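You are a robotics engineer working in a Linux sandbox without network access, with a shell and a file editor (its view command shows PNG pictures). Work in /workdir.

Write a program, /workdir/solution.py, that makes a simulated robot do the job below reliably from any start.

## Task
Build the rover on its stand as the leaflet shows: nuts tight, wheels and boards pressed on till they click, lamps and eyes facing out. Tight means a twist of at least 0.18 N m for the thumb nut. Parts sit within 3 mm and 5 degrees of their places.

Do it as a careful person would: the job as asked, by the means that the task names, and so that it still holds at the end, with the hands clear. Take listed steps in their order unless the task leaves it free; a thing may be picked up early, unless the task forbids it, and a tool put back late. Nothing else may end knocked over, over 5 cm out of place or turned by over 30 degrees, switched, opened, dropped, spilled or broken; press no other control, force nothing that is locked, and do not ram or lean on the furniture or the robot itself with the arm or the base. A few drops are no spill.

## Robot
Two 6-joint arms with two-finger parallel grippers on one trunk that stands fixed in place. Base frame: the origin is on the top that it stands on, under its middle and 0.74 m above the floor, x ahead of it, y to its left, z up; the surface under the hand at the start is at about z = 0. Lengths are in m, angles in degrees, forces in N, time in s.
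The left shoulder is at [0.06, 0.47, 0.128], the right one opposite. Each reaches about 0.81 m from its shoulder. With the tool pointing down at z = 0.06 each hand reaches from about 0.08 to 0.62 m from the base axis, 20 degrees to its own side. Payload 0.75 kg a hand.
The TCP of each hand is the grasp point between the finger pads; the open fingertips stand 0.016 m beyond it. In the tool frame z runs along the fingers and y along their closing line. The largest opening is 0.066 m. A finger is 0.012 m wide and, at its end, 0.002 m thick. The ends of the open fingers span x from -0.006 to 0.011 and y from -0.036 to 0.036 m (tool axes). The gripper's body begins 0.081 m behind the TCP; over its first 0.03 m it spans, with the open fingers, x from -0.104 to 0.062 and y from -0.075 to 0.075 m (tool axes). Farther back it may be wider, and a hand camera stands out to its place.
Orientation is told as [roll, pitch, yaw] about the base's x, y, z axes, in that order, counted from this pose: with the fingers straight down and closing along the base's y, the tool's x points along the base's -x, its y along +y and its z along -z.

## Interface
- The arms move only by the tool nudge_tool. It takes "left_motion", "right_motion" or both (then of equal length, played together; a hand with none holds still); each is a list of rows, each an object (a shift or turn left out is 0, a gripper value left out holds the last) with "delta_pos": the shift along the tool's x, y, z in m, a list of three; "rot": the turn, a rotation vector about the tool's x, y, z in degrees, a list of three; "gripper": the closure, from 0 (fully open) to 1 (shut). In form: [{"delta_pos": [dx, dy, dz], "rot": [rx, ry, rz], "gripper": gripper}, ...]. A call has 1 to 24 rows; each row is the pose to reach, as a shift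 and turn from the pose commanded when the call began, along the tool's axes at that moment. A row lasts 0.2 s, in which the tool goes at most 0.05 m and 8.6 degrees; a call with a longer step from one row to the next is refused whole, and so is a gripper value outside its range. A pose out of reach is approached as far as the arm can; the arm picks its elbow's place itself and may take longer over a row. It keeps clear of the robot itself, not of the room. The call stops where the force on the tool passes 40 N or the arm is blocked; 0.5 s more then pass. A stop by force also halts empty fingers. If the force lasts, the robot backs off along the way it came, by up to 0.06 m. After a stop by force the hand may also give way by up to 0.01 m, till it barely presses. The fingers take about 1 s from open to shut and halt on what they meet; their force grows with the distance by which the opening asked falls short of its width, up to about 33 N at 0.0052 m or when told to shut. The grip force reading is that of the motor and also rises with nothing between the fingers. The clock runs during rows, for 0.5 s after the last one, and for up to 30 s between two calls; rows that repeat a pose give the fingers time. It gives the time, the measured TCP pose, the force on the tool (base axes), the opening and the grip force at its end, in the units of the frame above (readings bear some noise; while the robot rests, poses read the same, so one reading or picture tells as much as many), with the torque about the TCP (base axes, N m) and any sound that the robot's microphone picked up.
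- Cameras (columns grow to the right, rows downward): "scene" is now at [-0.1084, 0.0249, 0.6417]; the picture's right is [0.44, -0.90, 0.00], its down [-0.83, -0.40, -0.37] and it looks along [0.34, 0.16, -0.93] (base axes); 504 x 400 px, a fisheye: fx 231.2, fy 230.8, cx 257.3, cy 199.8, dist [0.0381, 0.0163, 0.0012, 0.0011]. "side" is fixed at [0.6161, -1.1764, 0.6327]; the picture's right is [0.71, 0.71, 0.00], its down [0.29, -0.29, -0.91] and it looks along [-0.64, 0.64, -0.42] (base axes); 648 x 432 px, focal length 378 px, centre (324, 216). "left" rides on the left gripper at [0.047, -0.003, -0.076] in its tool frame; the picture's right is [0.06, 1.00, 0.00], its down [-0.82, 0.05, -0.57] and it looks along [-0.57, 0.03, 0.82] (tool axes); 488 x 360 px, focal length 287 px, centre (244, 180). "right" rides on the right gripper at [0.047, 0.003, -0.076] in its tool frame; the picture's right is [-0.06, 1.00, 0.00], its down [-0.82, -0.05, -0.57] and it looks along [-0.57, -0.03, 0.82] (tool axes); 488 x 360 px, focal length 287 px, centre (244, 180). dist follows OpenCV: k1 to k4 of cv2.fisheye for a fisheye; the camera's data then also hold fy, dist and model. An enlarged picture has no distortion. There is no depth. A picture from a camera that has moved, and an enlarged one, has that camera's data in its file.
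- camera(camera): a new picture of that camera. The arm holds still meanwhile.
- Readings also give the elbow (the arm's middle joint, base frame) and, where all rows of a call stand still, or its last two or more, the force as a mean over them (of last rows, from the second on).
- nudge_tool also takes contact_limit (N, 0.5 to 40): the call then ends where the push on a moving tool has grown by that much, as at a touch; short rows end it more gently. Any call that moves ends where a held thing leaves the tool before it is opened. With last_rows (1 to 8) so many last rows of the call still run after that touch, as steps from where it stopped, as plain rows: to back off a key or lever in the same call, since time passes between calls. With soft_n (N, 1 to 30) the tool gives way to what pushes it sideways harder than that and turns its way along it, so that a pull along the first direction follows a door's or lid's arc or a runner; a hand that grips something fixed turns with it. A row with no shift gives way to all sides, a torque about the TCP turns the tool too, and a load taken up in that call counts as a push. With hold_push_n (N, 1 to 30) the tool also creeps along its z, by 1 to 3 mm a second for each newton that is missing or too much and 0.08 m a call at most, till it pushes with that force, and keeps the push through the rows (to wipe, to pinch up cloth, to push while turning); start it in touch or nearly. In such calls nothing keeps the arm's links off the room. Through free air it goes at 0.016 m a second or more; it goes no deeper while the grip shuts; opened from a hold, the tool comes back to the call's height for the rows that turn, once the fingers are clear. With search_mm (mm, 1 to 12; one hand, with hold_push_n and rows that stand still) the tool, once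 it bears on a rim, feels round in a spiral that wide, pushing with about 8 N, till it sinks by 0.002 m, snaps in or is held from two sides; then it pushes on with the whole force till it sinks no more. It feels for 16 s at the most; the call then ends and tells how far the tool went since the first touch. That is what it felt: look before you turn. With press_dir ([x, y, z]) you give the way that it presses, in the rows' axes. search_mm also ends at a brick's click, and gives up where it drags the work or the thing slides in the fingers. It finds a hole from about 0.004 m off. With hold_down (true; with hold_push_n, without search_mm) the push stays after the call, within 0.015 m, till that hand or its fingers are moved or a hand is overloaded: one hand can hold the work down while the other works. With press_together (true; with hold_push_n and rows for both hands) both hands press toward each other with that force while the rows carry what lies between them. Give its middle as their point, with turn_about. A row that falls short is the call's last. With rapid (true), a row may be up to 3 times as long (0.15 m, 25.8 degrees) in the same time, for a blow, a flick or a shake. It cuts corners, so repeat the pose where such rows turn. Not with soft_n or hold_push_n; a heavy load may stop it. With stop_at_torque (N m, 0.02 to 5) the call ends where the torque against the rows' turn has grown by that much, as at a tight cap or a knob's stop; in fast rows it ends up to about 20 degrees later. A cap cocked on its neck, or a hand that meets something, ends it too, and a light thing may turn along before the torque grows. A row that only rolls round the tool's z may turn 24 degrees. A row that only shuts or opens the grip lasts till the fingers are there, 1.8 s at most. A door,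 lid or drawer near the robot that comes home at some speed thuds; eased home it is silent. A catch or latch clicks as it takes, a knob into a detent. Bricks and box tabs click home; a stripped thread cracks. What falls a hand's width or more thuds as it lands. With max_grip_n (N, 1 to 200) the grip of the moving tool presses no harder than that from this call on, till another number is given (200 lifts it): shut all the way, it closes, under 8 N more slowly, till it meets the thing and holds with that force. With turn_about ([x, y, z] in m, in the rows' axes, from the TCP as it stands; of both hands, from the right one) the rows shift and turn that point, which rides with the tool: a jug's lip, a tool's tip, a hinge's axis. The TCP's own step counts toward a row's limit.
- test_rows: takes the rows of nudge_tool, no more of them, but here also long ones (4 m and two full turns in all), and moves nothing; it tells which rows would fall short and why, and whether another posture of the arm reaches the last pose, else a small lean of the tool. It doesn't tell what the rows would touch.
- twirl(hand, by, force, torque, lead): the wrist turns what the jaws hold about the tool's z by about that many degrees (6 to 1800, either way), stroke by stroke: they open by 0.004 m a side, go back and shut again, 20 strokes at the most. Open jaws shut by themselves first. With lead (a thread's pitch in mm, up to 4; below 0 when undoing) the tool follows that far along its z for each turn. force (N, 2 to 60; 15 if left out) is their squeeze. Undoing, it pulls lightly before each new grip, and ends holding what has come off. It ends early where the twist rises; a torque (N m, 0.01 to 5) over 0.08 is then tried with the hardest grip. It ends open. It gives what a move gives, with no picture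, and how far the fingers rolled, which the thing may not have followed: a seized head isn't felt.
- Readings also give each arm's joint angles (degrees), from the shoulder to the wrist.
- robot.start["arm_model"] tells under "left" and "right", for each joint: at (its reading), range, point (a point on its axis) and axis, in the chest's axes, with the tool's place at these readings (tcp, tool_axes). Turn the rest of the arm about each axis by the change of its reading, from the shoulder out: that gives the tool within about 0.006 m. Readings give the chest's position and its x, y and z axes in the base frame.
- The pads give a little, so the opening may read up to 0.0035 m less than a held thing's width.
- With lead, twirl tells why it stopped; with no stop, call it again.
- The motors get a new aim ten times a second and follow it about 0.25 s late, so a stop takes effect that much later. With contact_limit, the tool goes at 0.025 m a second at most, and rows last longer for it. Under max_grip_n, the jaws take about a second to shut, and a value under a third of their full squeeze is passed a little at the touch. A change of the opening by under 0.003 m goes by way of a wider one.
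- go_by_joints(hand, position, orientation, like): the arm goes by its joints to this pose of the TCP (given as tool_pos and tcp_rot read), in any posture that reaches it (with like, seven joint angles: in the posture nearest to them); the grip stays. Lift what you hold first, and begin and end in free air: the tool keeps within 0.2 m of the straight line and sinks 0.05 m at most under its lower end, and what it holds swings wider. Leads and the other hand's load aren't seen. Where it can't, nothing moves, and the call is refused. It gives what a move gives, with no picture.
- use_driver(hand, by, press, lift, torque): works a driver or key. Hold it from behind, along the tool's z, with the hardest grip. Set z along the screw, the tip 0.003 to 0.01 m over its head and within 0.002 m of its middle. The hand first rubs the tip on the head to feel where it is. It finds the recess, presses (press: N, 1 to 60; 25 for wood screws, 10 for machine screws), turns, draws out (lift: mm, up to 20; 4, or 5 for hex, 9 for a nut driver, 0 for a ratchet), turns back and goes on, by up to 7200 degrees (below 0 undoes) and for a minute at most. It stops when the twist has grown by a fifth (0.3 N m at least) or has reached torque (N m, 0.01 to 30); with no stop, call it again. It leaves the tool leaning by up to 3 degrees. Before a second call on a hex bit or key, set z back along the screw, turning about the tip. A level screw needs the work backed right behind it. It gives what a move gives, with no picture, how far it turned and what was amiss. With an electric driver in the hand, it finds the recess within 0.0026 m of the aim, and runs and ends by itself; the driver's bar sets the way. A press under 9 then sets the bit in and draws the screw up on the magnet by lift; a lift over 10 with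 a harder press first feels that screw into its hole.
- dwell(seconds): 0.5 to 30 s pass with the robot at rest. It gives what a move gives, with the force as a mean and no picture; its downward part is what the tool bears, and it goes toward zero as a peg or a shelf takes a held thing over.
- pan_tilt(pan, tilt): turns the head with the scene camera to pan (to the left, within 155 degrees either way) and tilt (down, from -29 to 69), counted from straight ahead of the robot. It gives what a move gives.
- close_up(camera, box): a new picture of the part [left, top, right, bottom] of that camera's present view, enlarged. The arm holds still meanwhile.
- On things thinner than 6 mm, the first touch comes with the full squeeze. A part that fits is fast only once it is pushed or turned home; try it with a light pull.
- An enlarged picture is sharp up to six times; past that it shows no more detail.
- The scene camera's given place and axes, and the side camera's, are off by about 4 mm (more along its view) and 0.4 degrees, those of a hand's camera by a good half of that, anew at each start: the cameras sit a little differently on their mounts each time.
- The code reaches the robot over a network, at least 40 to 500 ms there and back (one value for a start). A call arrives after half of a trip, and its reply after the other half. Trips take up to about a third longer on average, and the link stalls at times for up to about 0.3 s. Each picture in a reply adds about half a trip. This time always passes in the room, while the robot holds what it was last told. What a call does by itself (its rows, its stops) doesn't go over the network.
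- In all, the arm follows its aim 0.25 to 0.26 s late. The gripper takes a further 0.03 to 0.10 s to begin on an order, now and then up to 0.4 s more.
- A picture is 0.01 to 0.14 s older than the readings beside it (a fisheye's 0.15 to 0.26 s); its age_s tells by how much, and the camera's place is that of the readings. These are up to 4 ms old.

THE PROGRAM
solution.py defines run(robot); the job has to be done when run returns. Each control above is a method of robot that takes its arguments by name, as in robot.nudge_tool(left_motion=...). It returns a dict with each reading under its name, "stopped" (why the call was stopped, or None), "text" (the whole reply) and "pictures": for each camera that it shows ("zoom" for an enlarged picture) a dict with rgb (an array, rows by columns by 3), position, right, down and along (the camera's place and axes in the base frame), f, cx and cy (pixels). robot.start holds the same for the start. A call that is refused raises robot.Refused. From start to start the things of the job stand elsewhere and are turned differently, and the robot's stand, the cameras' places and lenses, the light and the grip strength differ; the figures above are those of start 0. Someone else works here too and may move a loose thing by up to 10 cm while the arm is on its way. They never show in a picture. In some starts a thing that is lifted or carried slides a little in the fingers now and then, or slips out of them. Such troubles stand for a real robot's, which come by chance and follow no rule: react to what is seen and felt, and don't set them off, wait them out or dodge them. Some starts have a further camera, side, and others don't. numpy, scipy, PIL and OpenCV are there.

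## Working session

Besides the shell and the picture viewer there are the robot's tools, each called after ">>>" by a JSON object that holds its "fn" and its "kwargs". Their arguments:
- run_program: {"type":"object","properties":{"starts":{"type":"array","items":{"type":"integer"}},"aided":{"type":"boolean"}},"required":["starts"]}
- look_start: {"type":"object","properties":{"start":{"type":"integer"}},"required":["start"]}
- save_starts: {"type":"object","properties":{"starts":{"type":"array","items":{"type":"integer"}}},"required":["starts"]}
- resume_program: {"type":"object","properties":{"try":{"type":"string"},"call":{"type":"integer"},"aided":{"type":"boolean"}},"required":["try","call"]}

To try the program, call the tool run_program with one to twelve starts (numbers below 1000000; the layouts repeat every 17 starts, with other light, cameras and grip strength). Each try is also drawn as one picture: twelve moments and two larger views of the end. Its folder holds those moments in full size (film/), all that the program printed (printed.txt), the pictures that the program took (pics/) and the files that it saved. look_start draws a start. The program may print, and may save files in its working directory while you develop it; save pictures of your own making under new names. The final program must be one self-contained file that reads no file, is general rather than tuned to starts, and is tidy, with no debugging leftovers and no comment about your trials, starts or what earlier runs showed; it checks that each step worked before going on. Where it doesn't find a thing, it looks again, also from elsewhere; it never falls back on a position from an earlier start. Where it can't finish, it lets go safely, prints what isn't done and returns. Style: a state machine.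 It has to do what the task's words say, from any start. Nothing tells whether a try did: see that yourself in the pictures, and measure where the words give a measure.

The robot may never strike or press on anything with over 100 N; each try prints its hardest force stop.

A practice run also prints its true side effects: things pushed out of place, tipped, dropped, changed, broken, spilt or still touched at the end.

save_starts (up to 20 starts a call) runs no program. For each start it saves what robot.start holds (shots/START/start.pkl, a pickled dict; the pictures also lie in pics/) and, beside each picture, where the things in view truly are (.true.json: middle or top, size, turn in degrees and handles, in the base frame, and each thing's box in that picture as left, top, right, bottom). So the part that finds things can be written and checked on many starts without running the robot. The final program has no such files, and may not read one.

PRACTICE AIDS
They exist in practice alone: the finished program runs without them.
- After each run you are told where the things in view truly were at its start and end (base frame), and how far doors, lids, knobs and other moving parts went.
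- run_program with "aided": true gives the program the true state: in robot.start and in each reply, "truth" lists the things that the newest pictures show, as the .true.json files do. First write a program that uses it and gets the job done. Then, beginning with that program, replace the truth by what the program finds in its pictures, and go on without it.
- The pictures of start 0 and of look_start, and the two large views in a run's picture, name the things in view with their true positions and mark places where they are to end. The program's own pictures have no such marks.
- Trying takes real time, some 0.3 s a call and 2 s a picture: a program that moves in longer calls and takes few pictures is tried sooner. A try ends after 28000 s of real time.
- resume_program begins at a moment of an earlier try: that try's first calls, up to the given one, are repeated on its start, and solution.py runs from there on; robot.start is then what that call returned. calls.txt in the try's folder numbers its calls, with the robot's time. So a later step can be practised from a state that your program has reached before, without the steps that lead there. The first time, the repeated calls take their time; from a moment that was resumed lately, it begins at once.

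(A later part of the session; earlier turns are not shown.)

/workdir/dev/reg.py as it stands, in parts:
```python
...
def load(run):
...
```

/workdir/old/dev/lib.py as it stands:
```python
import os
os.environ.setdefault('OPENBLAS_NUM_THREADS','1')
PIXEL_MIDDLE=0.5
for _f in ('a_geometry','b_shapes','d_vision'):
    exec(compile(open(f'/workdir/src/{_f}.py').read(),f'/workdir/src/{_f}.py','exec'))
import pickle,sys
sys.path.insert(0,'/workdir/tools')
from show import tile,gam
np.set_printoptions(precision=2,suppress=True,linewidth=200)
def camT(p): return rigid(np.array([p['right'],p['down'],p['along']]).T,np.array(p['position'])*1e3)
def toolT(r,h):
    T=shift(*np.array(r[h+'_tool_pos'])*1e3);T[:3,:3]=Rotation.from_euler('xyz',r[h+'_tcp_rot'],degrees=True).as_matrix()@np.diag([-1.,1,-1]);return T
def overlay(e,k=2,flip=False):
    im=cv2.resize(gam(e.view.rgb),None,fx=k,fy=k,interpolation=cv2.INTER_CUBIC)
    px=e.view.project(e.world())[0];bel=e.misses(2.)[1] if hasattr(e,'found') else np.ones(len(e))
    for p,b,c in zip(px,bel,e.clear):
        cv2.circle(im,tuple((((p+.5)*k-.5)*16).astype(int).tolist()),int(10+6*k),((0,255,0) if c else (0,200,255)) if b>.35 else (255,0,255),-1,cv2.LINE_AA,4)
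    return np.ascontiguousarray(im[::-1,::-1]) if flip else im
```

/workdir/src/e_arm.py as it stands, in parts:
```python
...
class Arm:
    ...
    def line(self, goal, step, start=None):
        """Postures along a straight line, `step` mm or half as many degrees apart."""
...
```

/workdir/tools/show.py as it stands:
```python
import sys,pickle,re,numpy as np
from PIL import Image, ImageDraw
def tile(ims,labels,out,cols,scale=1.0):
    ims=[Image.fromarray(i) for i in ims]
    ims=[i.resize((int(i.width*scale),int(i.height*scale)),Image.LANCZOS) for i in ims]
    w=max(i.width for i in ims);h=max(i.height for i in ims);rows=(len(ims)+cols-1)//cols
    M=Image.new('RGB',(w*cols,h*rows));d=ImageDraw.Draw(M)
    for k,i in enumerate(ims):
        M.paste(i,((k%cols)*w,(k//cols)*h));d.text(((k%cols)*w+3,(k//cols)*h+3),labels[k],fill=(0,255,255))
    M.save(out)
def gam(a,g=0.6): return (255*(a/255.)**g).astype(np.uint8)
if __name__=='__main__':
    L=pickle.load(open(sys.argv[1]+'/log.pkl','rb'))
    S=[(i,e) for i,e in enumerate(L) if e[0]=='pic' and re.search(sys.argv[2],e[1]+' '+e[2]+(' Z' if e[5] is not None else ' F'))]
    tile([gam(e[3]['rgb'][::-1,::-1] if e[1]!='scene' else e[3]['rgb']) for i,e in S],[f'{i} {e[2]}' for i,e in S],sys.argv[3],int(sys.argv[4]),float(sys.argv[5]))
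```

>>> {"fn": "run_program", "kwargs": {"starts": [0,1,2,3,4,5,6,7,8,9,10,11], "aided": true}}

```text
start 0: the program ran to its end; ended at 199 s after 113 calls; force stops 0; side effects: none; picture: runs/008_start0/film.png
truly, at the start (base frame, m): build stand middle [0.198, -0.036, 0.02], turned -124.0 degrees; rover chassis middle [0.183, 0.283, 0.04], turned -98.0 degrees; battery pack middle [0.044, 0.32, 0.019], turned -98.0 degrees; rover deck middle [0.167, 0.181, 0.019], turned -98.0 degrees; range finder middle [0.074, -0.323, 0.018], turned -92.0 degrees; drive motor middle [0.234, -0.275, 0.015], turned -2.0 degrees; deck spacer middle [0.009, 0.246, 0.021], turned -98.0 degrees; light bar middle [0.03, -0.221, 0.013], turned 178.0 degrees; drive motor middle [0.236, -0.213, 0.015], turned -2.0 degrees; deck spacer middle [0.002, 0.195, 0.021], turned -98.0 degrees; light bar middle [0.027, -0.311, 0.013], turned 178.0 degrees; drive wheel middle [0.141, -0.341, 0.034], turned -2.0 degrees; drive wheel middle [0.231, -0.345, 0.034], turned -2.0 degrees; thumb nut middle [0.057, 0.239, 0.011], turned -98.0 degrees; thumb nut middle [0.049, 0.188, 0.011], turned -98.0 degrees; computer module middle [0.148, -0.201, 0.012], turned -92.0 degrees
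truly, at the end (base frame, m): build stand middle [0.198, -0.036, 0.02], turned -124.0 degrees; rover chassis middle [0.183, 0.283, 0.04], turned -98.0 degrees; battery pack middle [0.044, 0.32, 0.019], turned -98.0 degrees; rover deck middle [0.167, 0.181, 0.019], turned -98.0 degrees; range finder middle [0.074, -0.323, 0.018], turned -92.0 degrees; drive motor middle [0.234, -0.275, 0.015], turned -2.0 degrees; deck spacer middle [0.009, 0.246, 0.021], turned -98.0 degrees; light bar middle [0.03, -0.221, 0.013], turned 178.0 degrees; drive motor middle [0.236, -0.213, 0.015], turned -2.0 degrees; deck spacer middle [0.002, 0.195, 0.021], turned -98.0 degrees; light bar middle [0.027, -0.311, 0.013], turned 178.0 degrees; drive wheel middle [0.141, -0.341, 0.034], turned -2.0 degrees; drive wheel middle [0.231, -0.345, 0.034], turned -2.0 degrees; thumb nut middle [0.057, 0.239, 0.011], turned -98.0 degrees; thumb nut middle [0.049, 0.188, 0.011], turned -98.0 degrees; computer module middle [0.148, -0.201, 0.012], turned -92.0 degrees
real 205.95620465278625 sim 197.3

start 1: the program ran to its end; ended at 183 s after 113 calls; force stops 0; side effects: none; picture: runs/008_start1/film.png
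truly, at the start (base frame, m): build stand middle [0.176, -0.01, 0.02], turned -86.0 degrees; rover chassis middle [0.186, 0.279, 0.04], turned -99.0 degrees; battery pack middle [0.047, 0.317, 0.019], turned -99.0 degrees; rover deck middle [0.168, 0.177, 0.019], turned -99.0 degrees; range finder middle [0.077, -0.324, 0.018], turned -81.0 degrees; drive motor middle [0.226, -0.247, 0.015], turned 9.0 degrees; deck spacer middle [0.011, 0.244, 0.021], turned -99.0 degrees; light bar middle [0.015, -0.232, 0.013], turned -171.0 degrees; drive motor middle [0.216, -0.186, 0.015], turned 9.0 degrees; deck spacer middle [0.003, 0.192, 0.021], turned -99.0 degrees; light bar middle [0.029, -0.321, 0.013], turned -171.0 degrees; drive wheel middle [0.147, -0.33, 0.034], turned 9.0 degrees; drive wheel middle [0.236, -0.316, 0.034], turned 9.0 degrees; thumb nut middle [0.059, 0.236, 0.011], turned -99.0 degrees; thumb nut middle [0.051, 0.185, 0.011], turned -99.0 degrees; computer module middle [0.128, -0.19, 0.012], turned -81.0 degrees
truly, at the end (base frame, m): build stand middle [0.176, -0.01, 0.02], turned -86.0 degrees; rover chassis middle [0.186, 0.279, 0.04], turned -99.0 degrees; battery pack middle [0.047, 0.317, 0.019], turned -99.0 degrees; rover deck middle [0.168, 0.177, 0.019], turned -99.0 degrees; range finder middle [0.077, -0.324, 0.018], turned -81.0 degrees; drive motor middle [0.226, -0.247, 0.015], turned 9.0 degrees; deck spacer middle [0.011, 0.244, 0.021], turned -99.0 degrees; light bar middle [0.015, -0.232, 0.013], turned -171.0 degrees; drive motor middle [0.216, -0.186, 0.015], turned 9.0 degrees; deck spacer middle [0.003, 0.192, 0.021], turned -99.0 degrees; light bar middle [0.029, -0.321, 0.013], turned -171.0 degrees; drive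 wheel middle [0.147, -0.33, 0.034], turned 9.0 degrees; drive wheel middle [0.236, -0.316, 0.034], turned 9.0 degrees; thumb nut middle [0.059, 0.236, 0.011], turned -99.0 degrees; thumb nut middle [0.051, 0.185, 0.011], turned -99.0 degrees; computer module middle [0.128, -0.19, 0.012], turned -81.0 degrees
real 193.35736179351807 sim 182.6

start 2: the program ran to its end; ended at 214 s after 112 calls; force stops 0; side effects: none; picture: runs/008_start2/film.png
truly, at the start (base frame, m): build stand middle [0.192, 0.02, 0.02], turned -79.0 degrees; rover chassis middle [0.194, 0.277, 0.04], turned -86.0 degrees; battery pack middle [0.05, 0.285, 0.019], turned -86.0 degrees; rover deck middle [0.199, 0.174, 0.019], turned -86.0 degrees; range finder middle [0.075, -0.316, 0.018], turned -93.0 degrees; drive motor middle [0.235, -0.271, 0.015], turned -3.0 degrees; deck spacer middle [0.031, 0.205, 0.021], turned -86.0 degrees; light bar middle [0.032, -0.214, 0.013], turned 177.0 degrees; drive motor middle [0.238, -0.209, 0.015], turned -3.0 degrees; deck spacer middle [0.034, 0.153, 0.021], turned -86.0 degrees; light bar middle [0.028, -0.304, 0.013], turned 177.0 degrees; drive wheel middle [0.142, -0.336, 0.034], turned -3.0 degrees; drive wheel middle [0.232, -0.34, 0.034], turned -3.0 degrees; thumb nut middle [0.079, 0.209, 0.011], turned -86.0 degrees; thumb nut middle [0.082, 0.157, 0.011], turned -86.0 degrees; computer module middle [0.151, -0.195, 0.012], turned -93.0 degrees
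truly, at the end (base frame, m): build stand middle [0.192, 0.02, 0.02], turned -79.0 degrees; rover chassis middle [0.194, 0.277, 0.04], turned -86.0 degrees; battery pack middle [0.05, 0.285, 0.019], turned -86.0 degrees; rover deck middle [0.199, 0.174, 0.019], turned -86.0 degrees; range finder middle [0.075, -0.316, 0.018], turned -93.0 degrees; drive motor middle [0.235, -0.271, 0.015], turned -3.0 degrees; deck spacer middle [0.031, 0.205, 0.021], turned -86.0 degrees; light bar middle [0.032, -0.214, 0.013], turned 177.0 degrees; drive motor middle [0.238, -0.209, 0.015], turned -3.0 degrees; deck spacer middle [0.034, 0.153, 0.021], turned -86.0 degrees; light bar middle [0.028, -0.304, 0.013], turned 177.0 degrees; drive wheel middle [0.142, -0.336, 0.034], turned -3.0 degrees; drive wheel middle [0.232, -0.34, 0.034], turned -3.0 degrees; thumb nut middle [0.079, 0.209, 0.011], turned -86.0 degrees; thumb nut middle [0.082, 0.157, 0.011], turned -86.0 degrees; computer module middle [0.151, -0.195, 0.012], turned -93.0 degrees
real 215.00098609924316 sim 211.7

start 3: the program ran to its end; ended at 194 s after 112 calls; force stops 0; side effects: none; picture: runs/008_start3/film.png
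truly, at the start (base frame, m): build stand middle [0.153, -0.048, 0.02], turned -97.0 degrees; rover chassis middle [0.193, 0.282, 0.04], turned -91.0 degrees; battery pack middle [0.051, 0.301, 0.019], turned -91.0 degrees; rover deck middle [0.19, 0.179, 0.019], turned -91.0 degrees; range finder middle [0.061, -0.33, 0.018], turned -93.0 degrees; drive motor middle [0.223, -0.286, 0.015], turned -3.0 degrees; deck spacer middle [0.025, 0.224, 0.021], turned -91.0 degrees; light bar middle [0.02, -0.227, 0.013], turned 177.0 degrees; drive motor middle [0.226, -0.225, 0.015], turned -3.0 degrees; deck spacer middle [0.024, 0.172, 0.021], turned -91.0 degrees; light bar middle [0.014, -0.317, 0.013], turned 177.0 degrees; drive wheel middle [0.128, -0.35, 0.034], turned -3.0 degrees; drive wheel middle [0.218, -0.356, 0.034], turned -3.0 degrees; thumb nut middle [0.073, 0.223, 0.011], turned -91.0 degrees; thumb nut middle [0.072, 0.171, 0.011], turned -91.0 degrees; computer module middle [0.139, -0.21, 0.012], turned -93.0 degrees
truly, at the end (base frame, m): build stand middle [0.153, -0.048, 0.02], turned -97.0 degrees; rover chassis middle [0.193, 0.282, 0.04], turned -91.0 degrees; battery pack middle [0.051, 0.301, 0.019], turned -91.0 degrees; rover deck middle [0.19, 0.179, 0.019], turned -91.0 degrees; range finder middle [0.061, -0.33, 0.018], turned -93.0 degrees; drive motor middle [0.223, -0.286, 0.015], turned -3.0 degrees; deck spacer middle [0.025, 0.224, 0.021], turned -91.0 degrees; light bar middle [0.02, -0.227, 0.013], turned 177.0 degrees; drive motor middle [0.226, -0.225, 0.015], turned -3.0 degrees; deck spacer middle [0.024, 0.172, 0.021], turned -91.0 degrees; light bar middle [0.014, -0.317, 0.013], turned 177.0 degrees; drive wheel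 middle [0.128, -0.35, 0.034], turned -3.0 degrees; drive wheel middle [0.218, -0.356, 0.034], turned -3.0 degrees; thumb nut middle [0.073, 0.223, 0.011], turned -91.0 degrees; thumb nut middle [0.072, 0.171, 0.011], turned -91.0 degrees; computer module middle [0.139, -0.21, 0.012], turned -93.0 degrees
real 199.7052938938141 sim 192.6

start 4: the program ran to its end; ended at 196 s after 113 calls; force stops 0; side effects: none; picture: runs/008_start4/film.png
truly, at the start (base frame, m): build stand middle [0.157, -0.038, 0.02], turned -59.0 degrees; rover chassis middle [0.168, 0.292, 0.04], turned -85.0 degrees; battery pack middle [0.024, 0.296, 0.019], turned -85.0 degrees; rover deck middle [0.176, 0.19, 0.019], turned -85.0 degrees; range finder middle [0.068, -0.327, 0.018], turned -84.0 degrees; drive motor middle [0.221, -0.26, 0.015], turned 6.0 degrees; deck spacer middle [0.007, 0.216, 0.021], turned -85.0 degrees; light bar middle [0.012, -0.232, 0.013], turned -174.0 degrees; drive motor middle [0.215, -0.198, 0.015], turned 6.0 degrees; deck spacer middle [0.012, 0.164, 0.021], turned -85.0 degrees; light bar middle [0.02, -0.322, 0.013], turned -174.0 degrees; drive wheel middle [0.138, -0.337, 0.034], turned 6.0 degrees; drive wheel middle [0.227, -0.329, 0.034], turned 6.0 degrees; thumb nut middle [0.055, 0.221, 0.011], turned -85.0 degrees; thumb nut middle [0.059, 0.169, 0.011], turned -85.0 degrees; computer module middle [0.127, -0.197, 0.012], turned -84.0 degrees
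truly, at the end (base frame, m): build stand middle [0.157, -0.038, 0.02], turned -59.0 degrees; rover chassis middle [0.168, 0.292, 0.04], turned -85.0 degrees; battery pack middle [0.024, 0.296, 0.019], turned -85.0 degrees; rover deck middle [0.176, 0.19, 0.019], turned -85.0 degrees; range finder middle [0.068, -0.327, 0.018], turned -84.0 degrees; drive motor middle [0.221, -0.26, 0.015], turned 6.0 degrees; deck spacer middle [0.007, 0.216, 0.021], turned -85.0 degrees; light bar middle [0.012, -0.232, 0.013], turned -174.0 degrees; drive motor middle [0.215, -0.198, 0.015], turned 6.0 degrees; deck spacer middle [0.012, 0.164, 0.021], turned -85.0 degrees; light bar middle [0.02, -0.322, 0.013], turned -174.0 degrees; drive wheel middle [0.138, -0.337, 0.034], turned 6.0 degrees; drive wheel middle [0.227, -0.329, 0.034], turned 6.0 degrees; thumb nut middle [0.055, 0.221, 0.011], turned -85.0 degrees; thumb nut middle [0.059, 0.169, 0.011], turned -85.0 degrees; computer module middle [0.127, -0.197, 0.012], turned -84.0 degrees
real 211.5145342350006 sim 194.5

start 5: the program ran to its end; ended at 184 s after 112 calls; force stops 0; side effects: none; picture: runs/008_start5/film.png
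truly, at the start (base frame, m): build stand middle [0.199, 0.023, 0.02], turned -101.0 degrees; rover chassis middle [0.168, 0.283, 0.04], turned -91.0 degrees; battery pack middle [0.025, 0.304, 0.019], turned -91.0 degrees; rover deck middle [0.164, 0.18, 0.019], turned -91.0 degrees; range finder middle [0.078, -0.324, 0.018], turned -89.0 degrees; drive motor middle [0.235, -0.268, 0.015], turned 1.0 degrees; deck spacer middle [-0.001, 0.226, 0.021], turned -91.0 degrees; light bar middle [0.028, -0.225, 0.013], turned -179.0 degrees; drive motor middle [0.234, -0.206, 0.015], turned 1.0 degrees; deck spacer middle [-0.002, 0.174, 0.021], turned -91.0 degrees; light bar middle [0.03, -0.315, 0.013], turned -179.0 degrees; drive wheel middle [0.146, -0.339, 0.034], turned 1.0 degrees; drive wheel middle [0.236, -0.338, 0.034], turned 1.0 degrees; thumb nut middle [0.047, 0.225, 0.011], turned -91.0 degrees; thumb nut middle [0.046, 0.173, 0.011], turned -91.0 degrees; computer module middle [0.145, -0.198, 0.012], turned -89.0 degrees
truly, at the end (base frame, m): build stand middle [0.199, 0.023, 0.02], turned -101.0 degrees; rover chassis middle [0.168, 0.283, 0.04], turned -91.0 degrees; battery pack middle [0.025, 0.304, 0.019], turned -91.0 degrees; rover deck middle [0.164, 0.18, 0.019], turned -91.0 degrees; range finder middle [0.078, -0.324, 0.018], turned -89.0 degrees; drive motor middle [0.235, -0.268, 0.015], turned 1.0 degrees; deck spacer middle [-0.001, 0.226, 0.021], turned -91.0 degrees; light bar middle [0.028, -0.225, 0.013], turned -179.0 degrees; drive motor middle [0.234, -0.206, 0.015], turned 1.0 degrees; deck spacer middle [-0.002, 0.174, 0.021], turned -91.0 degrees; light bar middle [0.03, -0.315, 0.013], turned -179.0 degrees; drive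 wheel middle [0.146, -0.339, 0.034], turned 1.0 degrees; drive wheel middle [0.236, -0.338, 0.034], turned 1.0 degrees; thumb nut middle [0.047, 0.225, 0.011], turned -91.0 degrees; thumb nut middle [0.046, 0.173, 0.011], turned -91.0 degrees; computer module middle [0.145, -0.198, 0.012], turned -89.0 degrees
real 192.21968984603882 sim 183.3

start 6: the program ran to its end; ended at 181 s after 113 calls; force stops 0; side effects: none; picture: runs/008_start6/film.png
truly, at the start (base frame, m): build stand middle [0.159, 0.02, 0.02], turned -71.0 degrees; rover chassis middle [0.193, 0.276, 0.04], turned -88.0 degrees; battery pack middle [0.049, 0.287, 0.019], turned -88.0 degrees; rover deck middle [0.195, 0.173, 0.019], turned -88.0 degrees; range finder middle [0.057, -0.309, 0.018], turned -99.0 degrees; drive motor middle [0.222, -0.283, 0.015], turned -9.0 degrees; deck spacer middle [0.028, 0.209, 0.021], turned -88.0 degrees; light bar middle [0.026, -0.202, 0.013], turned 171.0 degrees; drive motor middle [0.232, -0.222, 0.015], turned -9.0 degrees; deck spacer middle [0.03, 0.157, 0.021], turned -88.0 degrees; light bar middle [0.011, -0.291, 0.013], turned 171.0 degrees; drive wheel middle [0.121, -0.336, 0.034], turned -9.0 degrees; drive wheel middle [0.209, -0.352, 0.034], turned -9.0 degrees; thumb nut middle [0.076, 0.21, 0.011], turned -88.0 degrees; thumb nut middle [0.078, 0.159, 0.011], turned -88.0 degrees; computer module middle [0.146, -0.198, 0.012], turned -99.0 degrees
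truly, at the end (base frame, m): build stand middle [0.159, 0.02, 0.02], turned -71.0 degrees; rover chassis middle [0.193, 0.276, 0.04], turned -88.0 degrees; battery pack middle [0.049, 0.287, 0.019], turned -88.0 degrees; rover deck middle [0.195, 0.173, 0.019], turned -88.0 degrees; range finder middle [0.057, -0.309, 0.018], turned -99.0 degrees; drive motor middle [0.222, -0.283, 0.015], turned -9.0 degrees; deck spacer middle [0.028, 0.209, 0.021], turned -88.0 degrees; light bar middle [0.026, -0.202, 0.013], turned 171.0 degrees; drive motor middle [0.232, -0.222, 0.015], turned -9.0 degrees; deck spacer middle [0.03, 0.157, 0.021], turned -88.0 degrees; light bar middle [0.011, -0.291, 0.013], turned 171.0 degrees; drive wheel middle [0.121, -0.336, 0.034], turned -9.0 degrees; drive wheel middle [0.209, -0.352, 0.034], turned -9.0 degrees; thumb nut middle [0.076, 0.21, 0.011], turned -88.0 degrees; thumb nut middle [0.078, 0.159, 0.011], turned -88.0 degrees; computer module middle [0.146, -0.198, 0.012], turned -99.0 degrees
real 197.22238612174988 sim 180.4

start 7: the program ran to its end; ended at 185 s after 112 calls; force stops 0; side effects: none; picture: runs/008_start7/film.png
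truly, at the start (base frame, m): build stand middle [0.188, -0.049, 0.02], turned -98.0 degrees; rover chassis middle [0.173, 0.282, 0.04], turned -92.0 degrees; battery pack middle [0.031, 0.304, 0.019], turned -92.0 degrees; rover deck middle [0.168, 0.179, 0.019], turned -92.0 degrees; range finder middle [0.087, -0.326, 0.018], turned -89.0 degrees; drive motor middle [0.244, -0.27, 0.015], turned 1.0 degrees; deck spacer middle [0.004, 0.227, 0.021], turned -92.0 degrees; light bar middle [0.037, -0.228, 0.013], turned -179.0 degrees; drive motor middle [0.243, -0.208, 0.015], turned 1.0 degrees; deck spacer middle [0.002, 0.175, 0.021], turned -92.0 degrees; light bar middle [0.039, -0.318, 0.013], turned -179.0 degrees; drive wheel middle [0.155, -0.341, 0.034], turned 1.0 degrees; drive wheel middle [0.245, -0.34, 0.034], turned 1.0 degrees; thumb nut middle [0.052, 0.225, 0.011], turned -92.0 degrees; thumb nut middle [0.05, 0.173, 0.011], turned -92.0 degrees; computer module middle [0.155, -0.201, 0.012], turned -89.0 degrees
truly, at the end (base frame, m): build stand middle [0.188, -0.049, 0.02], turned -98.0 degrees; rover chassis middle [0.173, 0.282, 0.04], turned -92.0 degrees; battery pack middle [0.031, 0.304, 0.019], turned -92.0 degrees; rover deck middle [0.168, 0.179, 0.019], turned -92.0 degrees; range finder middle [0.087, -0.326, 0.018], turned -89.0 degrees; drive motor middle [0.244, -0.27, 0.015], turned 1.0 degrees; deck spacer middle [0.004, 0.227, 0.021], turned -92.0 degrees; light bar middle [0.037, -0.228, 0.013], turned -179.0 degrees; drive motor middle [0.243, -0.208, 0.015], turned 1.0 degrees; deck spacer middle [0.002, 0.175, 0.021], turned -92.0 degrees; light bar middle [0.039, -0.318, 0.013], turned -179.0 degrees; drive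 wheel middle [0.155, -0.341, 0.034], turned 1.0 degrees; drive wheel middle [0.245, -0.34, 0.034], turned 1.0 degrees; thumb nut middle [0.052, 0.225, 0.011], turned -92.0 degrees; thumb nut middle [0.05, 0.173, 0.011], turned -92.0 degrees; computer module middle [0.155, -0.201, 0.012], turned -89.0 degrees
real 200.83935976028442 sim 184.3

start 8: the program ran to its end; ended at 201 s after 111 calls; force stops 0; side effects: none; picture: runs/008_start8/film.png
truly, at the start (base frame, m): build stand middle [0.196, 0.0, 0.02], turned -75.0 degrees; rover chassis middle [0.195, 0.277, 0.04], turned -95.0 degrees; battery pack middle [0.054, 0.307, 0.019], turned -95.0 degrees; rover deck middle [0.184, 0.174, 0.019], turned -95.0 degrees; range finder middle [0.079, -0.333, 0.018], turned -93.0 degrees; drive motor middle [0.24, -0.288, 0.015], turned -3.0 degrees; deck spacer middle [0.023, 0.232, 0.021], turned -95.0 degrees; light bar middle [0.036, -0.23, 0.013], turned 177.0 degrees; drive motor middle [0.243, -0.226, 0.015], turned -3.0 degrees; deck spacer middle [0.018, 0.18, 0.021], turned -95.0 degrees; light bar middle [0.032, -0.32, 0.013], turned 177.0 degrees; drive wheel middle [0.146, -0.353, 0.034], turned -3.0 degrees; drive wheel middle [0.236, -0.358, 0.034], turned -3.0 degrees; thumb nut middle [0.071, 0.227, 0.011], turned -95.0 degrees; thumb nut middle [0.066, 0.175, 0.011], turned -95.0 degrees; computer module middle [0.155, -0.212, 0.012], turned -93.0 degrees
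truly, at the end (base frame, m): build stand middle [0.196, 0.0, 0.02], turned -75.0 degrees; rover chassis middle [0.195, 0.277, 0.04], turned -95.0 degrees; battery pack middle [0.054, 0.307, 0.019], turned -95.0 degrees; rover deck middle [0.184, 0.174, 0.019], turned -95.0 degrees; range finder middle [0.079, -0.333, 0.018], turned -93.0 degrees; drive motor middle [0.24, -0.288, 0.015], turned -3.0 degrees; deck spacer middle [0.023, 0.232, 0.021], turned -95.0 degrees; light bar middle [0.036, -0.23, 0.013], turned 177.0 degrees; drive motor middle [0.243, -0.226, 0.015], turned -3.0 degrees; deck spacer middle [0.018, 0.18, 0.021], turned -95.0 degrees; light bar middle [0.032, -0.32, 0.013], turned 177.0 degrees; drive wheel middle [0.146, -0.353, 0.034], turned -3.0 degrees; drive wheel middle [0.236, -0.358, 0.034], turned -3.0 degrees; thumb nut middle [0.071, 0.227, 0.011], turned -95.0 degrees; thumb nut middle [0.066, 0.175, 0.011], turned -95.0 degrees; computer module middle [0.155, -0.212, 0.012], turned -93.0 degrees
real 205.26868414878845 sim 199.3

start 9: the program ran to its end; ended at 183 s after 113 calls; force stops 0; side effects: none; picture: runs/008_start9/film.png
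truly, at the start (base frame, m): build stand middle [0.198, 0.017, 0.02], turned -102.0 degrees; rover chassis middle [0.179, 0.304, 0.04], turned -86.0 degrees; battery pack middle [0.036, 0.312, 0.019], turned -86.0 degrees; rover deck middle [0.184, 0.201, 0.019], turned -86.0 degrees; range finder middle [0.064, -0.326, 0.018], turned -94.0 degrees; drive motor middle [0.225, -0.284, 0.015], turned -4.0 degrees; deck spacer middle [0.017, 0.232, 0.021], turned -86.0 degrees; light bar middle [0.023, -0.223, 0.013], turned 176.0 degrees; drive motor middle [0.229, -0.222, 0.015], turned -4.0 degrees; deck spacer middle [0.02, 0.18, 0.021], turned -86.0 degrees; light bar middle [0.017, -0.312, 0.013], turned 176.0 degrees; drive wheel middle [0.13, -0.347, 0.034], turned -4.0 degrees; drive wheel middle [0.22, -0.353, 0.034], turned -4.0 degrees; thumb nut middle [0.064, 0.235, 0.011], turned -86.0 degrees; thumb nut middle [0.068, 0.183, 0.011], turned -86.0 degrees; computer module middle [0.142, -0.207, 0.012], turned -94.0 degrees
truly, at the end (base frame, m): build stand middle [0.198, 0.017, 0.02], turned -102.0 degrees; rover chassis middle [0.179, 0.304, 0.04], turned -86.0 degrees; battery pack middle [0.036, 0.312, 0.019], turned -86.0 degrees; rover deck middle [0.184, 0.201, 0.019], turned -86.0 degrees; range finder middle [0.064, -0.326, 0.018], turned -94.0 degrees; drive motor middle [0.225, -0.284, 0.015], turned -4.0 degrees; deck spacer middle [0.017, 0.232, 0.021], turned -86.0 degrees; light bar middle [0.023, -0.223, 0.013], turned 176.0 degrees; drive motor middle [0.229, -0.222, 0.015], turned -4.0 degrees; deck spacer middle [0.02, 0.18, 0.021], turned -86.0 degrees; light bar middle [0.017, -0.312, 0.013], turned 176.0 degrees; drive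 wheel middle [0.13, -0.347, 0.034], turned -4.0 degrees; drive wheel middle [0.22, -0.353, 0.034], turned -4.0 degrees; thumb nut middle [0.064, 0.235, 0.011], turned -86.0 degrees; thumb nut middle [0.068, 0.183, 0.011], turned -86.0 degrees; computer module middle [0.142, -0.207, 0.012], turned -94.0 degrees
real 203.99369859695435 sim 182.7

start 10: the program ran to its end; ended at 185 s after 112 calls; force stops 0; side effects: none; picture: runs/008_start10/film.png
truly, at the start (base frame, m): build stand middle [0.168, -0.039, 0.02], turned -70.0 degrees; rover chassis middle [0.191, 0.297, 0.04], turned -90.0 degrees; battery pack middle [0.048, 0.314, 0.019], turned -90.0 degrees; rover deck middle [0.189, 0.194, 0.019], turned -90.0 degrees; range finder middle [0.089, -0.326, 0.018], turned -90.0 degrees; drive motor middle [0.247, -0.273, 0.015], turned 0.0 degrees; deck spacer middle [0.024, 0.236, 0.021], turned -90.0 degrees; light bar middle [0.041, -0.226, 0.013], turned -180.0 degrees; drive motor middle [0.247, -0.211, 0.015], turned 0.0 degrees; deck spacer middle [0.024, 0.184, 0.021], turned -90.0 degrees; light bar middle [0.041, -0.316, 0.013], turned -180.0 degrees; drive wheel middle [0.156, -0.342, 0.034], turned 0.0 degrees; drive wheel middle [0.246, -0.342, 0.034], turned 0.0 degrees; thumb nut middle [0.072, 0.236, 0.011], turned -90.0 degrees; thumb nut middle [0.072, 0.184, 0.011], turned -90.0 degrees; computer module middle [0.159, -0.201, 0.012], turned -90.0 degrees
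truly, at the end (base frame, m): build stand middle [0.168, -0.039, 0.02], turned -70.0 degrees; rover chassis middle [0.191, 0.297, 0.04], turned -90.0 degrees; battery pack middle [0.048, 0.314, 0.019], turned -90.0 degrees; rover deck middle [0.189, 0.194, 0.019], turned -90.0 degrees; range finder middle [0.089, -0.326, 0.018], turned -90.0 degrees; drive motor middle [0.247, -0.273, 0.015], turned 0.0 degrees; deck spacer middle [0.024, 0.236, 0.021], turned -90.0 degrees; light bar middle [0.041, -0.226, 0.013], turned -180.0 degrees; drive motor middle [0.247, -0.211, 0.015], turned 0.0 degrees; deck spacer middle [0.024, 0.184, 0.021], turned -90.0 degrees; light bar middle [0.041, -0.316, 0.013], turned -180.0 degrees; drive wheel middle [0.156, -0.342, 0.034], turned 0.0 degrees; drive wheel middle [0.246, -0.342, 0.034], turned 0.0 degrees; thumb nut middle [0.072, 0.236, 0.011], turned -90.0 degrees; thumb nut middle [0.072, 0.184, 0.011], turned -90.0 degrees; computer module middle [0.159, -0.201, 0.012], turned -90.0 degrees
real 200.0027825832367 sim 184.6

start 11: the program ran to its end; ended at 191 s after 112 calls; force stops 0; side effects: none; picture: runs/008_start11/film.png
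truly, at the start (base frame, m): build stand middle [0.161, -0.036, 0.02], turned -72.0 degrees; rover chassis middle [0.191, 0.3, 0.04], turned -87.0 degrees; battery pack middle [0.047, 0.308, 0.019], turned -87.0 degrees; rover deck middle [0.196, 0.197, 0.019], turned -87.0 degrees; range finder middle [0.056, -0.325, 0.018], turned -95.0 degrees; drive motor middle [0.218, -0.288, 0.015], turned -5.0 degrees; deck spacer middle [0.028, 0.229, 0.021], turned -87.0 degrees; light bar middle [0.017, -0.221, 0.013], turned 175.0 degrees; drive motor middle [0.224, -0.226, 0.015], turned -5.0 degrees; deck spacer middle [0.031, 0.177, 0.021], turned -87.0 degrees; light bar middle [0.009, -0.311, 0.013], turned 175.0 degrees; drive wheel middle [0.122, -0.348, 0.034], turned -5.0 degrees; drive wheel middle [0.211, -0.357, 0.034], turned -5.0 degrees; thumb nut middle [0.076, 0.232, 0.011], turned -87.0 degrees; thumb nut middle [0.079, 0.18, 0.011], turned -87.0 degrees; computer module middle [0.137, -0.208, 0.012], turned -95.0 degrees
truly, at the end (base frame, m): build stand middle [0.161, -0.036, 0.02], turned -72.0 degrees; rover chassis middle [0.191, 0.3, 0.04], turned -87.0 degrees; battery pack middle [0.047, 0.308, 0.019], turned -87.0 degrees; rover deck middle [0.196, 0.197, 0.019], turned -87.0 degrees; range finder middle [0.056, -0.325, 0.018], turned -95.0 degrees; drive motor middle [0.218, -0.288, 0.015], turned -5.0 degrees; deck spacer middle [0.028, 0.229, 0.021], turned -87.0 degrees; light bar middle [0.017, -0.221, 0.013], turned 175.0 degrees; drive motor middle [0.224, -0.226, 0.015], turned -5.0 degrees; deck spacer middle [0.031, 0.177, 0.021], turned -87.0 degrees; light bar middle [0.009, -0.311, 0.013], turned 175.0 degrees; drive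 wheel middle [0.122, -0.348, 0.034], turned -5.0 degrees; drive wheel middle [0.211, -0.357, 0.034], turned -5.0 degrees; thumb nut middle [0.076, 0.232, 0.011], turned -87.0 degrees; thumb nut middle [0.079, 0.18, 0.011], turned -87.0 degrees; computer module middle [0.137, -0.208, 0.012], turned -95.0 degrees
real 207.80187129974365 sim 190.2
```

```bash
cd /workdir/dev; cat > an1.py <<'E'
from lib import *
O={s:pickle.load(open(f'/workdir/runs/008_start{s}/out.pkl','rb')) for s in range(12)}
for h in('left','right'):
    for tag in('up','down','slow','up3','fine','same'):
        X=[o for s in O for o in O[s] if o[0]==h and o[1]==tag];E=np.array([o[6] for o in X]);Q=np.array([o[5]-o[3] for o in X])
        print(h,tag.ljust(5),'mean',E.mean(0),'sd',E.std(0),'| q',Q.mean(0),Q.std(0))
for s in(0,):
  for o in O[s]:
    if o[0]=='right': print(o[1].ljust(5),'want',o[3]-o[2],'got',o[5]-o[2],'lag',o[4]-o[5],o[7].get('right_mean force',o[7]['right_ft_force']))
E
python3 an1.py; python3 - <<'E'
import pickle
L=pickle.load(open('/workdir/runs/008_start0/log.pkl','rb'))
t=0
for n,k,r,tag in L[:30]:
    print(n,len(k.get('left_motion',[])),r.get('clock'),end='; ')
E
```

```text
left up    mean [ -0.1    1.67 -10.15   1.52   0.28   0.01] sd [0.69 0.44 1.65 0.18 0.16 0.11] | q [-0.    1.01  0.32 -0.07  0.22  0.01] [0.04 0.15 0.29 0.17 0.23 0.11]
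left down  mean [-0.75  1.41 -8.32  1.16  0.38  0.01] sd [0.67 0.62 1.43 0.17 0.16 0.09] | q [0.   0.81 0.28 0.11 0.12 0.  ] [0.04 0.15 0.19 0.16 0.19 0.09]
left slow  mean [-0.26  1.74 -7.55  1.07  0.23 -0.03] sd [0.54 0.6  1.63 0.18 0.15 0.1 ] | q [-0.01  0.67  0.36 -0.02  0.05 -0.03] [0.04 0.13 0.27 0.15 0.23 0.09]
left up3   mean [-0.28  2.05 -6.84  1.21  0.27 -0.  ] sd [0.83 0.51 1.1  0.14 0.17 0.12] | q [-0.02  0.7   0.18 -0.02  0.35 -0.02] [0.05 0.12 0.16 0.17 0.17 0.12]
left fine  mean [-0.24  1.39 -5.47  0.81  0.2   0.01] sd [0.9  1.04 2.12 0.32 0.17 0.1 ] | q [-0.01  0.49  0.26  0.01  0.08 -0.  ] [0.09 0.2  0.23 0.16 0.25 0.12]
left same  mean [-0.06  0.85 -4.24  0.59  0.15  0.  ] sd [0.81 1.03 0.9  0.26 0.2  0.07] | q [-0.02  0.41  0.16  0.01  0.05 -0.02] [0.04 0.07 0.17 0.17 0.25 0.07]
right up    mean [-0.03 -1.71 -9.73 -1.48  0.29 -0.01] sd [0.88 0.5  1.64 0.2  0.18 0.08] | q [-0.02  0.96  0.31 -0.06  0.23 -0.  ] [0.05 0.17 0.29 0.19 0.25 0.08]
right down  mean [-0.66 -1.66 -8.7  -1.15  0.36  0.05] sd [0.6  0.56 1.74 0.16 0.18 0.09] | q [-0.01  0.77  0.44  0.09  0.   -0.06] [0.04 0.15 0.23 0.19 0.19 0.11]
right slow  mean [-0.29 -1.87 -7.67 -1.07  0.24  0.02] sd [0.73 0.53 1.65 0.17 0.16 0.12] | q [-0.01  0.65  0.42 -0.01  0.02 -0.03] [0.05 0.14 0.18 0.15 0.21 0.14]
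right up3   mean [-0.4  -2.04 -6.75 -1.16  0.29  0.02] sd [0.77 0.5  1.47 0.18 0.16 0.12] | q [-0.02  0.67  0.23  0.01  0.31 -0.03] [0.05 0.12 0.18 0.16 0.14 0.11]
right fine  mean [-0.23 -1.35 -4.96 -0.73  0.19 -0.  ] sd [0.88 1.01 1.97 0.3  0.18 0.11] | q [-0.02  0.43  0.26  0.02  0.07 -0.02] [0.08 0.17 0.24 0.16 0.26 0.13]
right same  mean [-0.18 -0.75 -4.34 -0.55  0.16  0.04] sd [0.84 1.24 1.35 0.3  0.16 0.13] | q [-0.01  0.39  0.2   0.03 -0.02 -0.06] [0.07 0.06 0.26 0.17 0.22 0.14]
up    want [-0.09 -1.53 -4.63 -0.2   4.34 -0.07] got [-0.14 -0.42 -3.99 -0.37  4.22 -0.22] lag [-0.05 -1.86 -1.04 -0.08  0.37  0.05] [0.7, 1.4, -5.2]
down  want [ 0.05 -0.95  2.72  0.17 -3.41  0.14] got [ 0.07 -0.04  2.82  0.19 -3.15  0.17] lag [ 0.07 -1.65  0.3   0.23 -0.52  0.08] [3.0, 10.1, 2.3]
slow  want [-0.03 -0.8   0.88 -0.02 -1.35 -0.02] got [ 0.   -0.03  1.44  0.14 -1.59 -0.01] lag [-0.13 -1.52 -0.16 -0.12 -0.01 -0.11] [2.0, 11.9, 3.4]
up3   want [-0.03 -0.83 -1.04 -0.16  0.78 -0.01] got [-0.09 -0.04 -0.87 -0.43  1.02 -0.16] lag [-0.03 -1.54 -0.57  0.02  0.01  0.05] [-1.3, -4.1, -4.9]
up    want [ 0.07 -1.01 -4.02  0.27  3.83  0.15] got [ 0.08 -0.03 -3.75  0.46  4.    0.17] lag [ 0.08 -1.73 -0.67  0.06  0.08  0.08] [0.8, -1.7, -6.0]
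down  want [-0.02 -0.81  3.09 -0.19 -3.69 -0.02] got [-0.04  0.04  3.68 -0.39 -3.81 -0.03] lag [-0.08 -1.6  -0.19 -0.05 -0.13 -0.09] [3.5, 14.6, 3.0]
slow  want [ 0.02 -0.74  0.39  0.2  -0.97  0.01] got [ 0.06 -0.03  0.91  0.36 -1.11  0.13] lag [ 0.07 -1.46 -0.12  0.09 -0.11 -0.11] [2.7, 11.5, 3.1]
up3   want [-0.03 -0.77 -1.01 -0.16  0.68 -0.12] got [-0.12 -0.14 -0.56 -0.41  0.71 -0.19] lag [-0.01 -1.38 -0.85  0.    0.22 -0.03] [-2.2, -4.1, -4.2]
up    want [ 0.09 -0.85 -4.3   0.25  4.05  0.07] got [ 0.05 -0.   -3.69  0.46  3.9   0.14] lag [ 0.14 -1.59 -1.02  0.04  0.4   0.04] [-0.1, -1.5, -4.7]
down  want [ 0.04 -0.68  2.74 -0.21 -3.38 -0.07] got [ 0.1  -0.    2.81 -0.44 -3.12 -0.19] lag [ 0.03 -1.43  0.33 -0.02 -0.51  0.02] [2.9, 10.2, 3.8]
slow  want [-0.07 -0.57  0.91  0.23 -1.35  0.12] got [ 0.    0.03  1.05  0.29 -1.02  0.29] lag [-0.17 -1.35  0.26  0.19 -0.58 -0.06] [2.2, 8.0, 2.4]
up3   want [-0.07 -0.66 -0.63 -0.06  0.21 -0.16] got [-0.05 -0.03 -0.33 -0.24  0.51 -0.03] lag [-0.12 -1.38 -0.7  -0.07 -0.05 -0.23] [-1.7, -5.1, -4.4]
fine  want [ 0.03 -0.67  0.07  0.18 -0.63 -0.08] got [ 0.07 -0.    0.06  0.24 -0.21  0.06] lag [ 0.06 -1.41  0.41  0.19 -0.67 -0.24] [1.7, 8.2, 2.1]
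fine  want [-0.13 -0.7   0.48 -0.06 -0.86 -0.23] got [-0.09  0.04  0.87 -0.02 -0.82 -0.09] lag [-0.14 -1.49  0.01 -0.29 -0.29 -0.24] [2.9, 10.5, 2.8]
fine  want [-0.16 -0.7  -0.38 -0.04 -0.09 -0.25] got [-0.17 -0.07 -0.14 -0.08 -0.32 -0.26] lag [-0.09 -1.38 -0.64 -0.21 -0.02 -0.09] [-1.2, -3.9, -4.2]
fine  want [ 0.25 -0.51 -0.67  0.04  0.54  0.25] got [ 0.16 -0.02 -0.42  0.2   0.89  0.24] lag [ 0.19 -1.25 -0.65  0.09 -0.1   0.1 ] [-2.0, -7.0, -4.4]
fine  want [-0.09 -0.42 -0.23 -0.16 -0.45 -0.18] got [ 0.04 -0.03 -0.   -0.38 -0.57  0.06] lag [-0.23 -1.14 -0.62 -0.03 -0.13 -0.34] [0.8, -0.2, -0.1]
fine  want [ 0.03 -0.3  -0.56  0.22  0.36 -0.09] got [ 0.09 -0.08 -0.09  0.55  0.5  -0.35] lag [ 0.04 -0.97 -0.87 -0.08  0.11  0.16] [0.2, 4.0, 0.8]
fine  want [-0.29 -0.42 -0.1  -0.33 -0.3   0.04] got [-0.18  0.03 -0.06 -0.5  -0.5   0.15] lag [-0.21 -1.21 -0.44 -0.08 -0.06 -0.02] [1.2, 1.5, -0.3]
fine  want [ 0.06 -0.18 -0.25  0.17  0.13  0.05] got [ 0.06  0.   -0.03  0.37  0.21  0.04] lag [ 0.09 -0.94 -0.62  0.05  0.17  0.11] [0.0, 0.6, -0.8]
fine  want [ 0.06 -0.17 -0.19 -0.2  -0.13  0.08] got [ 0.12  0.07 -0.14 -0.42  0.07  0.25] lag [ 0.04 -0.99 -0.45 -0.03 -0.45 -0.07] [-2.6, -8.6, -2.3]
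fine  want [-0.24 -0.54 -0.02  0.22  0.06 -0.35] got [-0.09 -0.05  0.07  0.24 -0.17 -0.11] lag [-0.25 -1.24 -0.49  0.23  0.48 -0.34] [1.3, 4.6, 0.1]
fine  want [ 0.13 -0.6   0.52 -0.02 -0.27  0.03] got [ 0.02 -0.05  1.01  0.1  -0.53  0.01] lag [ 0.21 -1.3  -0.08 -0.18  0.    0.12] [1.4, 5.5, 0.9]
fine  want [-0.12 -0.55 -0.84 -0.13  0.61 -0.21] got [-0.07  0.02 -0.52 -0.41  0.91 -0.04] lag [-0.15 -1.32 -0.73  0.03 -0.05 -0.27] [-0.6, -2.5, -2.9]
same  want [ 0.02 -0.44 -0.43  0.28 -0.33 -0.1 ] got [ 0.15 -0.03 -0.12  0.33 -0.39  0.12] lag [-0.02 -1.16 -0.71  0.2  -0.19 -0.32] [-1.4, -5.8, -4.4]
same  want [-0.12 -0.41 -0.31 -0.05  0.06 -0.22] got [-0.17  0.   -0.04  0.2   0.09 -0.39] lag [-0.05 -1.16 -0.66 -0.5   0.22  0.07] [-0.7, -5.1, -4.4]
same  want [ 0.05 -0.41 -0.26 -0.25 -0.03  0.17] got [ 0.04 -0.   -0.1  -0.44 -0.2   0.07] lag [ 0.1  -1.16 -0.56 -0.06  0.01  0.2 ] [0.3, 4.1, 0.1]
same  want [ 0.   -0.41 -0.16  0.19  0.17  0.1 ] got [ 0.07 -0.01  0.01  0.34  0.28  0.15] lag [ 0.03 -1.15 -0.57  0.1   0.14  0.04] [0.6, -2.1, -3.0]
hold  want [0. 0. 0. 0. 0. 0.] got [ 0.    0.01  0.3  -0.17 -0.05  0.12] lag [ 0.07 -0.46 -0.07 -0.01 -0.   -0.13] [0.39, 2.41, 3.52]
hold  want [-0.   -0.01 -0.3   0.17  0.05 -0.12] got [ 0.02  0.92  0.29 -0.01 -0.29 -0.08] lag [-0.03 -0.36 -0.42  0.1   0.24  0.02] [-0.5, -2.91, 1.45]
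hold  want [-0.02 -0.93 -0.59  0.18  0.33 -0.04] got [-0.    0.03 -0.05  0.27  0.19  0.07] lag [ 0.04 -0.95 -0.64  0.1   0.07 -0.16] [0.01, -0.61, -0.59]
hold  want [-0.02 -0.97 -0.54 -0.1   0.15 -0.11] got [0.02 0.   0.01 0.03 0.3  0.02] lag [ 0.02 -0.6  -0.44  0.06  0.02 -0.09] [-1.09, -4.61, -0.73]
hold  want [-0.04 -0.97 -0.55 -0.13 -0.15 -0.13] got [-0.   -0.04  0.02  0.02 -0.08 -0.01] lag [ 0.02 -1.24 -0.8  -0.08  0.02 -0.18] [0.14, 0.45, -1.02]
hold  want [-0.04 -0.93 -0.57 -0.15 -0.07 -0.12] got [ 0.02 -0.02  0.03 -0.13 -0.35  0.03] lag [-0.08 -0.42 -0.56  0.01  0.16 -0.15] [-0.67, -5.06, -0.41]
hold  want [-0.06 -0.91 -0.6  -0.02  0.28 -0.16] got [ 0.    0.01 -0.02 -0.02  0.1   0.  ] lag [-0.06 -1.42 -0.28  0.03 -0.02 -0.12] [0.87, 3.68, 0.09]
hold  want [-0.06 -0.93 -0.59  0.    0.18 -0.16] got [-0.03  0.05 -0.12 -0.05  0.27 -0.12] lag [ 0.04 -0.87 -0.58 -0.08 -0.02 -0.08] [-0.07, -1.06, -0.29]
hold  want [-0.03 -0.98 -0.46  0.05 -0.09 -0.03] got [-0.01  0.    0.06  0.02 -0.15 -0.01] lag [-0.01 -0.86 -0.22 -0.15  0.06  0.02] [1.63, 5.32, 2.88]
hold  want [-0.02 -0.98 -0.52  0.02  0.06 -0.02] got [ 0.    0.02 -0.05  0.    0.03  0.  ] lag [-0.07 -1.13 -0.75  0.12 -0.13 -0.04] [-0.89, -4.22, -2.34]
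hold  want [-0.02 -1.   -0.47  0.02  0.03 -0.02] got [ 0.   -0.03  0.07  0.12 -0.11  0.09] lag [ 0.04 -1.   -0.27  0.01  0.31 -0.17] [0.8, 3.06, 0.9]
hold  want [-0.02 -0.97 -0.54 -0.1   0.15 -0.11] got [ 0.01 -0.05  0.08  0.   -0.03  0.01] lag [-0.1  -1.43 -0.38 -0.04  0.18 -0.17] [0.77, 4.64, -0.5]
hold  want [-0.03 -0.92 -0.62 -0.1   0.18 -0.12] got [-0.   -0.02  0.02 -0.    0.   -0.  ] lag [ 0.   -1.11 -0.5  -0.11  0.18 -0.07] [0.86, 3.69, 0.73]
hold  want [-0.03 -0.89 -0.64 -0.1   0.17 -0.12] got [ 0.    0.02 -0.05 -0.    0.03  0.  ] lag [-0.09 -0.82 -0.78  0.03  0.14 -0.04] [-1.21, -3.83, -1.36]
start 0 0.0; pan_tilt 0 1.5; camera 0 None; close_up 0 None; close_up 0 None; close_up 0 None; go_by_joints 0 3.6; nudge_tool 24 9.2; nudge_tool 5 10.8; camera 0 None; nudge_tool 5 12.9; camera 0 None; nudge_tool 18 17.5; camera 0 None; nudge_tool 10 20.5; nudge_tool 4 22.0; nudge_tool 5 23.7; nudge_tool 14 27.2; nudge_tool 8 29.6; nudge_tool 4 31.1; nudge_tool 4 32.6; nudge_tool 12 35.8; nudge_tool 8 38.2; nudge_tool 4 39.7; nudge_tool 4 41.2; nudge_tool 13 44.5; nudge_tool 3 45.9; nudge_tool 9 48.4; nudge_tool 8 50.7; nudge_tool 5 52.4; 
```

```bash
cd /workdir/dev; cat > an2.py <<'E'
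from lib import *
import matplotlib
E
python3 an2.py 2>&1 | tail -1
cat > plot.py <<'E'
import numpy as np,cv2
from show import tile
COL=[(220,0,0),(0,140,0),(0,0,230),(220,140,0),(160,0,200),(0,170,190),(0,0,0),(120,120,120)]
def scatter(sets,w=400,h=300,line=False):
    im=np.full((h,w,3),255,np.uint8);A=np.vstack([np.c_[x,y] for x,y in sets]);lo,hi=A.min(0),A.max(0);d=hi-lo+1e-9;lo=lo-.05*d;d=d*1.1
    P=lambda x,y:(int((x-lo[0])/d[0]*w),int(h-(y-lo[1])/d[1]*h))
    for a in(0,1):
        st=10**np.floor(np.log10(d[a]/3));st*=5 if d[a]/st>16 else 2 if d[a]/st>8 else 1
        for v in np.arange(np.ceil(lo[a]/st)*st,lo[a]+d[a],st):
            p=P(v,v)[a];cv2.line(im,(p,0) if a==0 else (0,p),(p,h) if a==0 else (w,p),(220,220,220));cv2.putText(im,'%.4g'%round(v,6),(p,h-4) if a==0 else (2,p),0,.35,(0,0,0))
    for (x,y),c in zip(sets,COL*9):
        pts=[P(*p) for p in zip(x,y)]
        for p in pts: cv2.circle(im,p,2,c,-1)
        if line: cv2.polylines(im,[np.array(pts)],False,c)
    cv2.rectangle(im,(0,0),(w-1,h-1),(0,0,0));return im
E
cat > an2.py <<'E'
from lib import *
from plot import *
O={s:pickle.load(open(f'/workdir/runs/008_start{s}/out.pkl','rb')) for s in range(12)}
def get(tag): X=[o for s in O for o in O[s] if o[1]==tag];return np.array([o[4]-o[5] for o in X]),np.array([o[5]-o[2] for o in X])
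D=[get(t) for t in('up','down','slow','up3','fine','same','hold')]
ims=[scatter([(l[:,2],l[:,4]) for l,g in D]),scatter([(l[:,3],l[:,5]) for l,g in D])]+[scatter([(np.clip(g[:,j],-1.5,1.5)+.02*g[:,j],l[:,j]) for l,g in D]) for j in range(6)]
tile(ims,['lag3 v lag5','lag4 v lag6']+[f'moved v lag q{j+1}' for j in range(6)],'/workdir/tmp/a.png',4)
E
python3 an2.py
```

```text
ModuleNotFoundError: No module named 'matplotlib'
```

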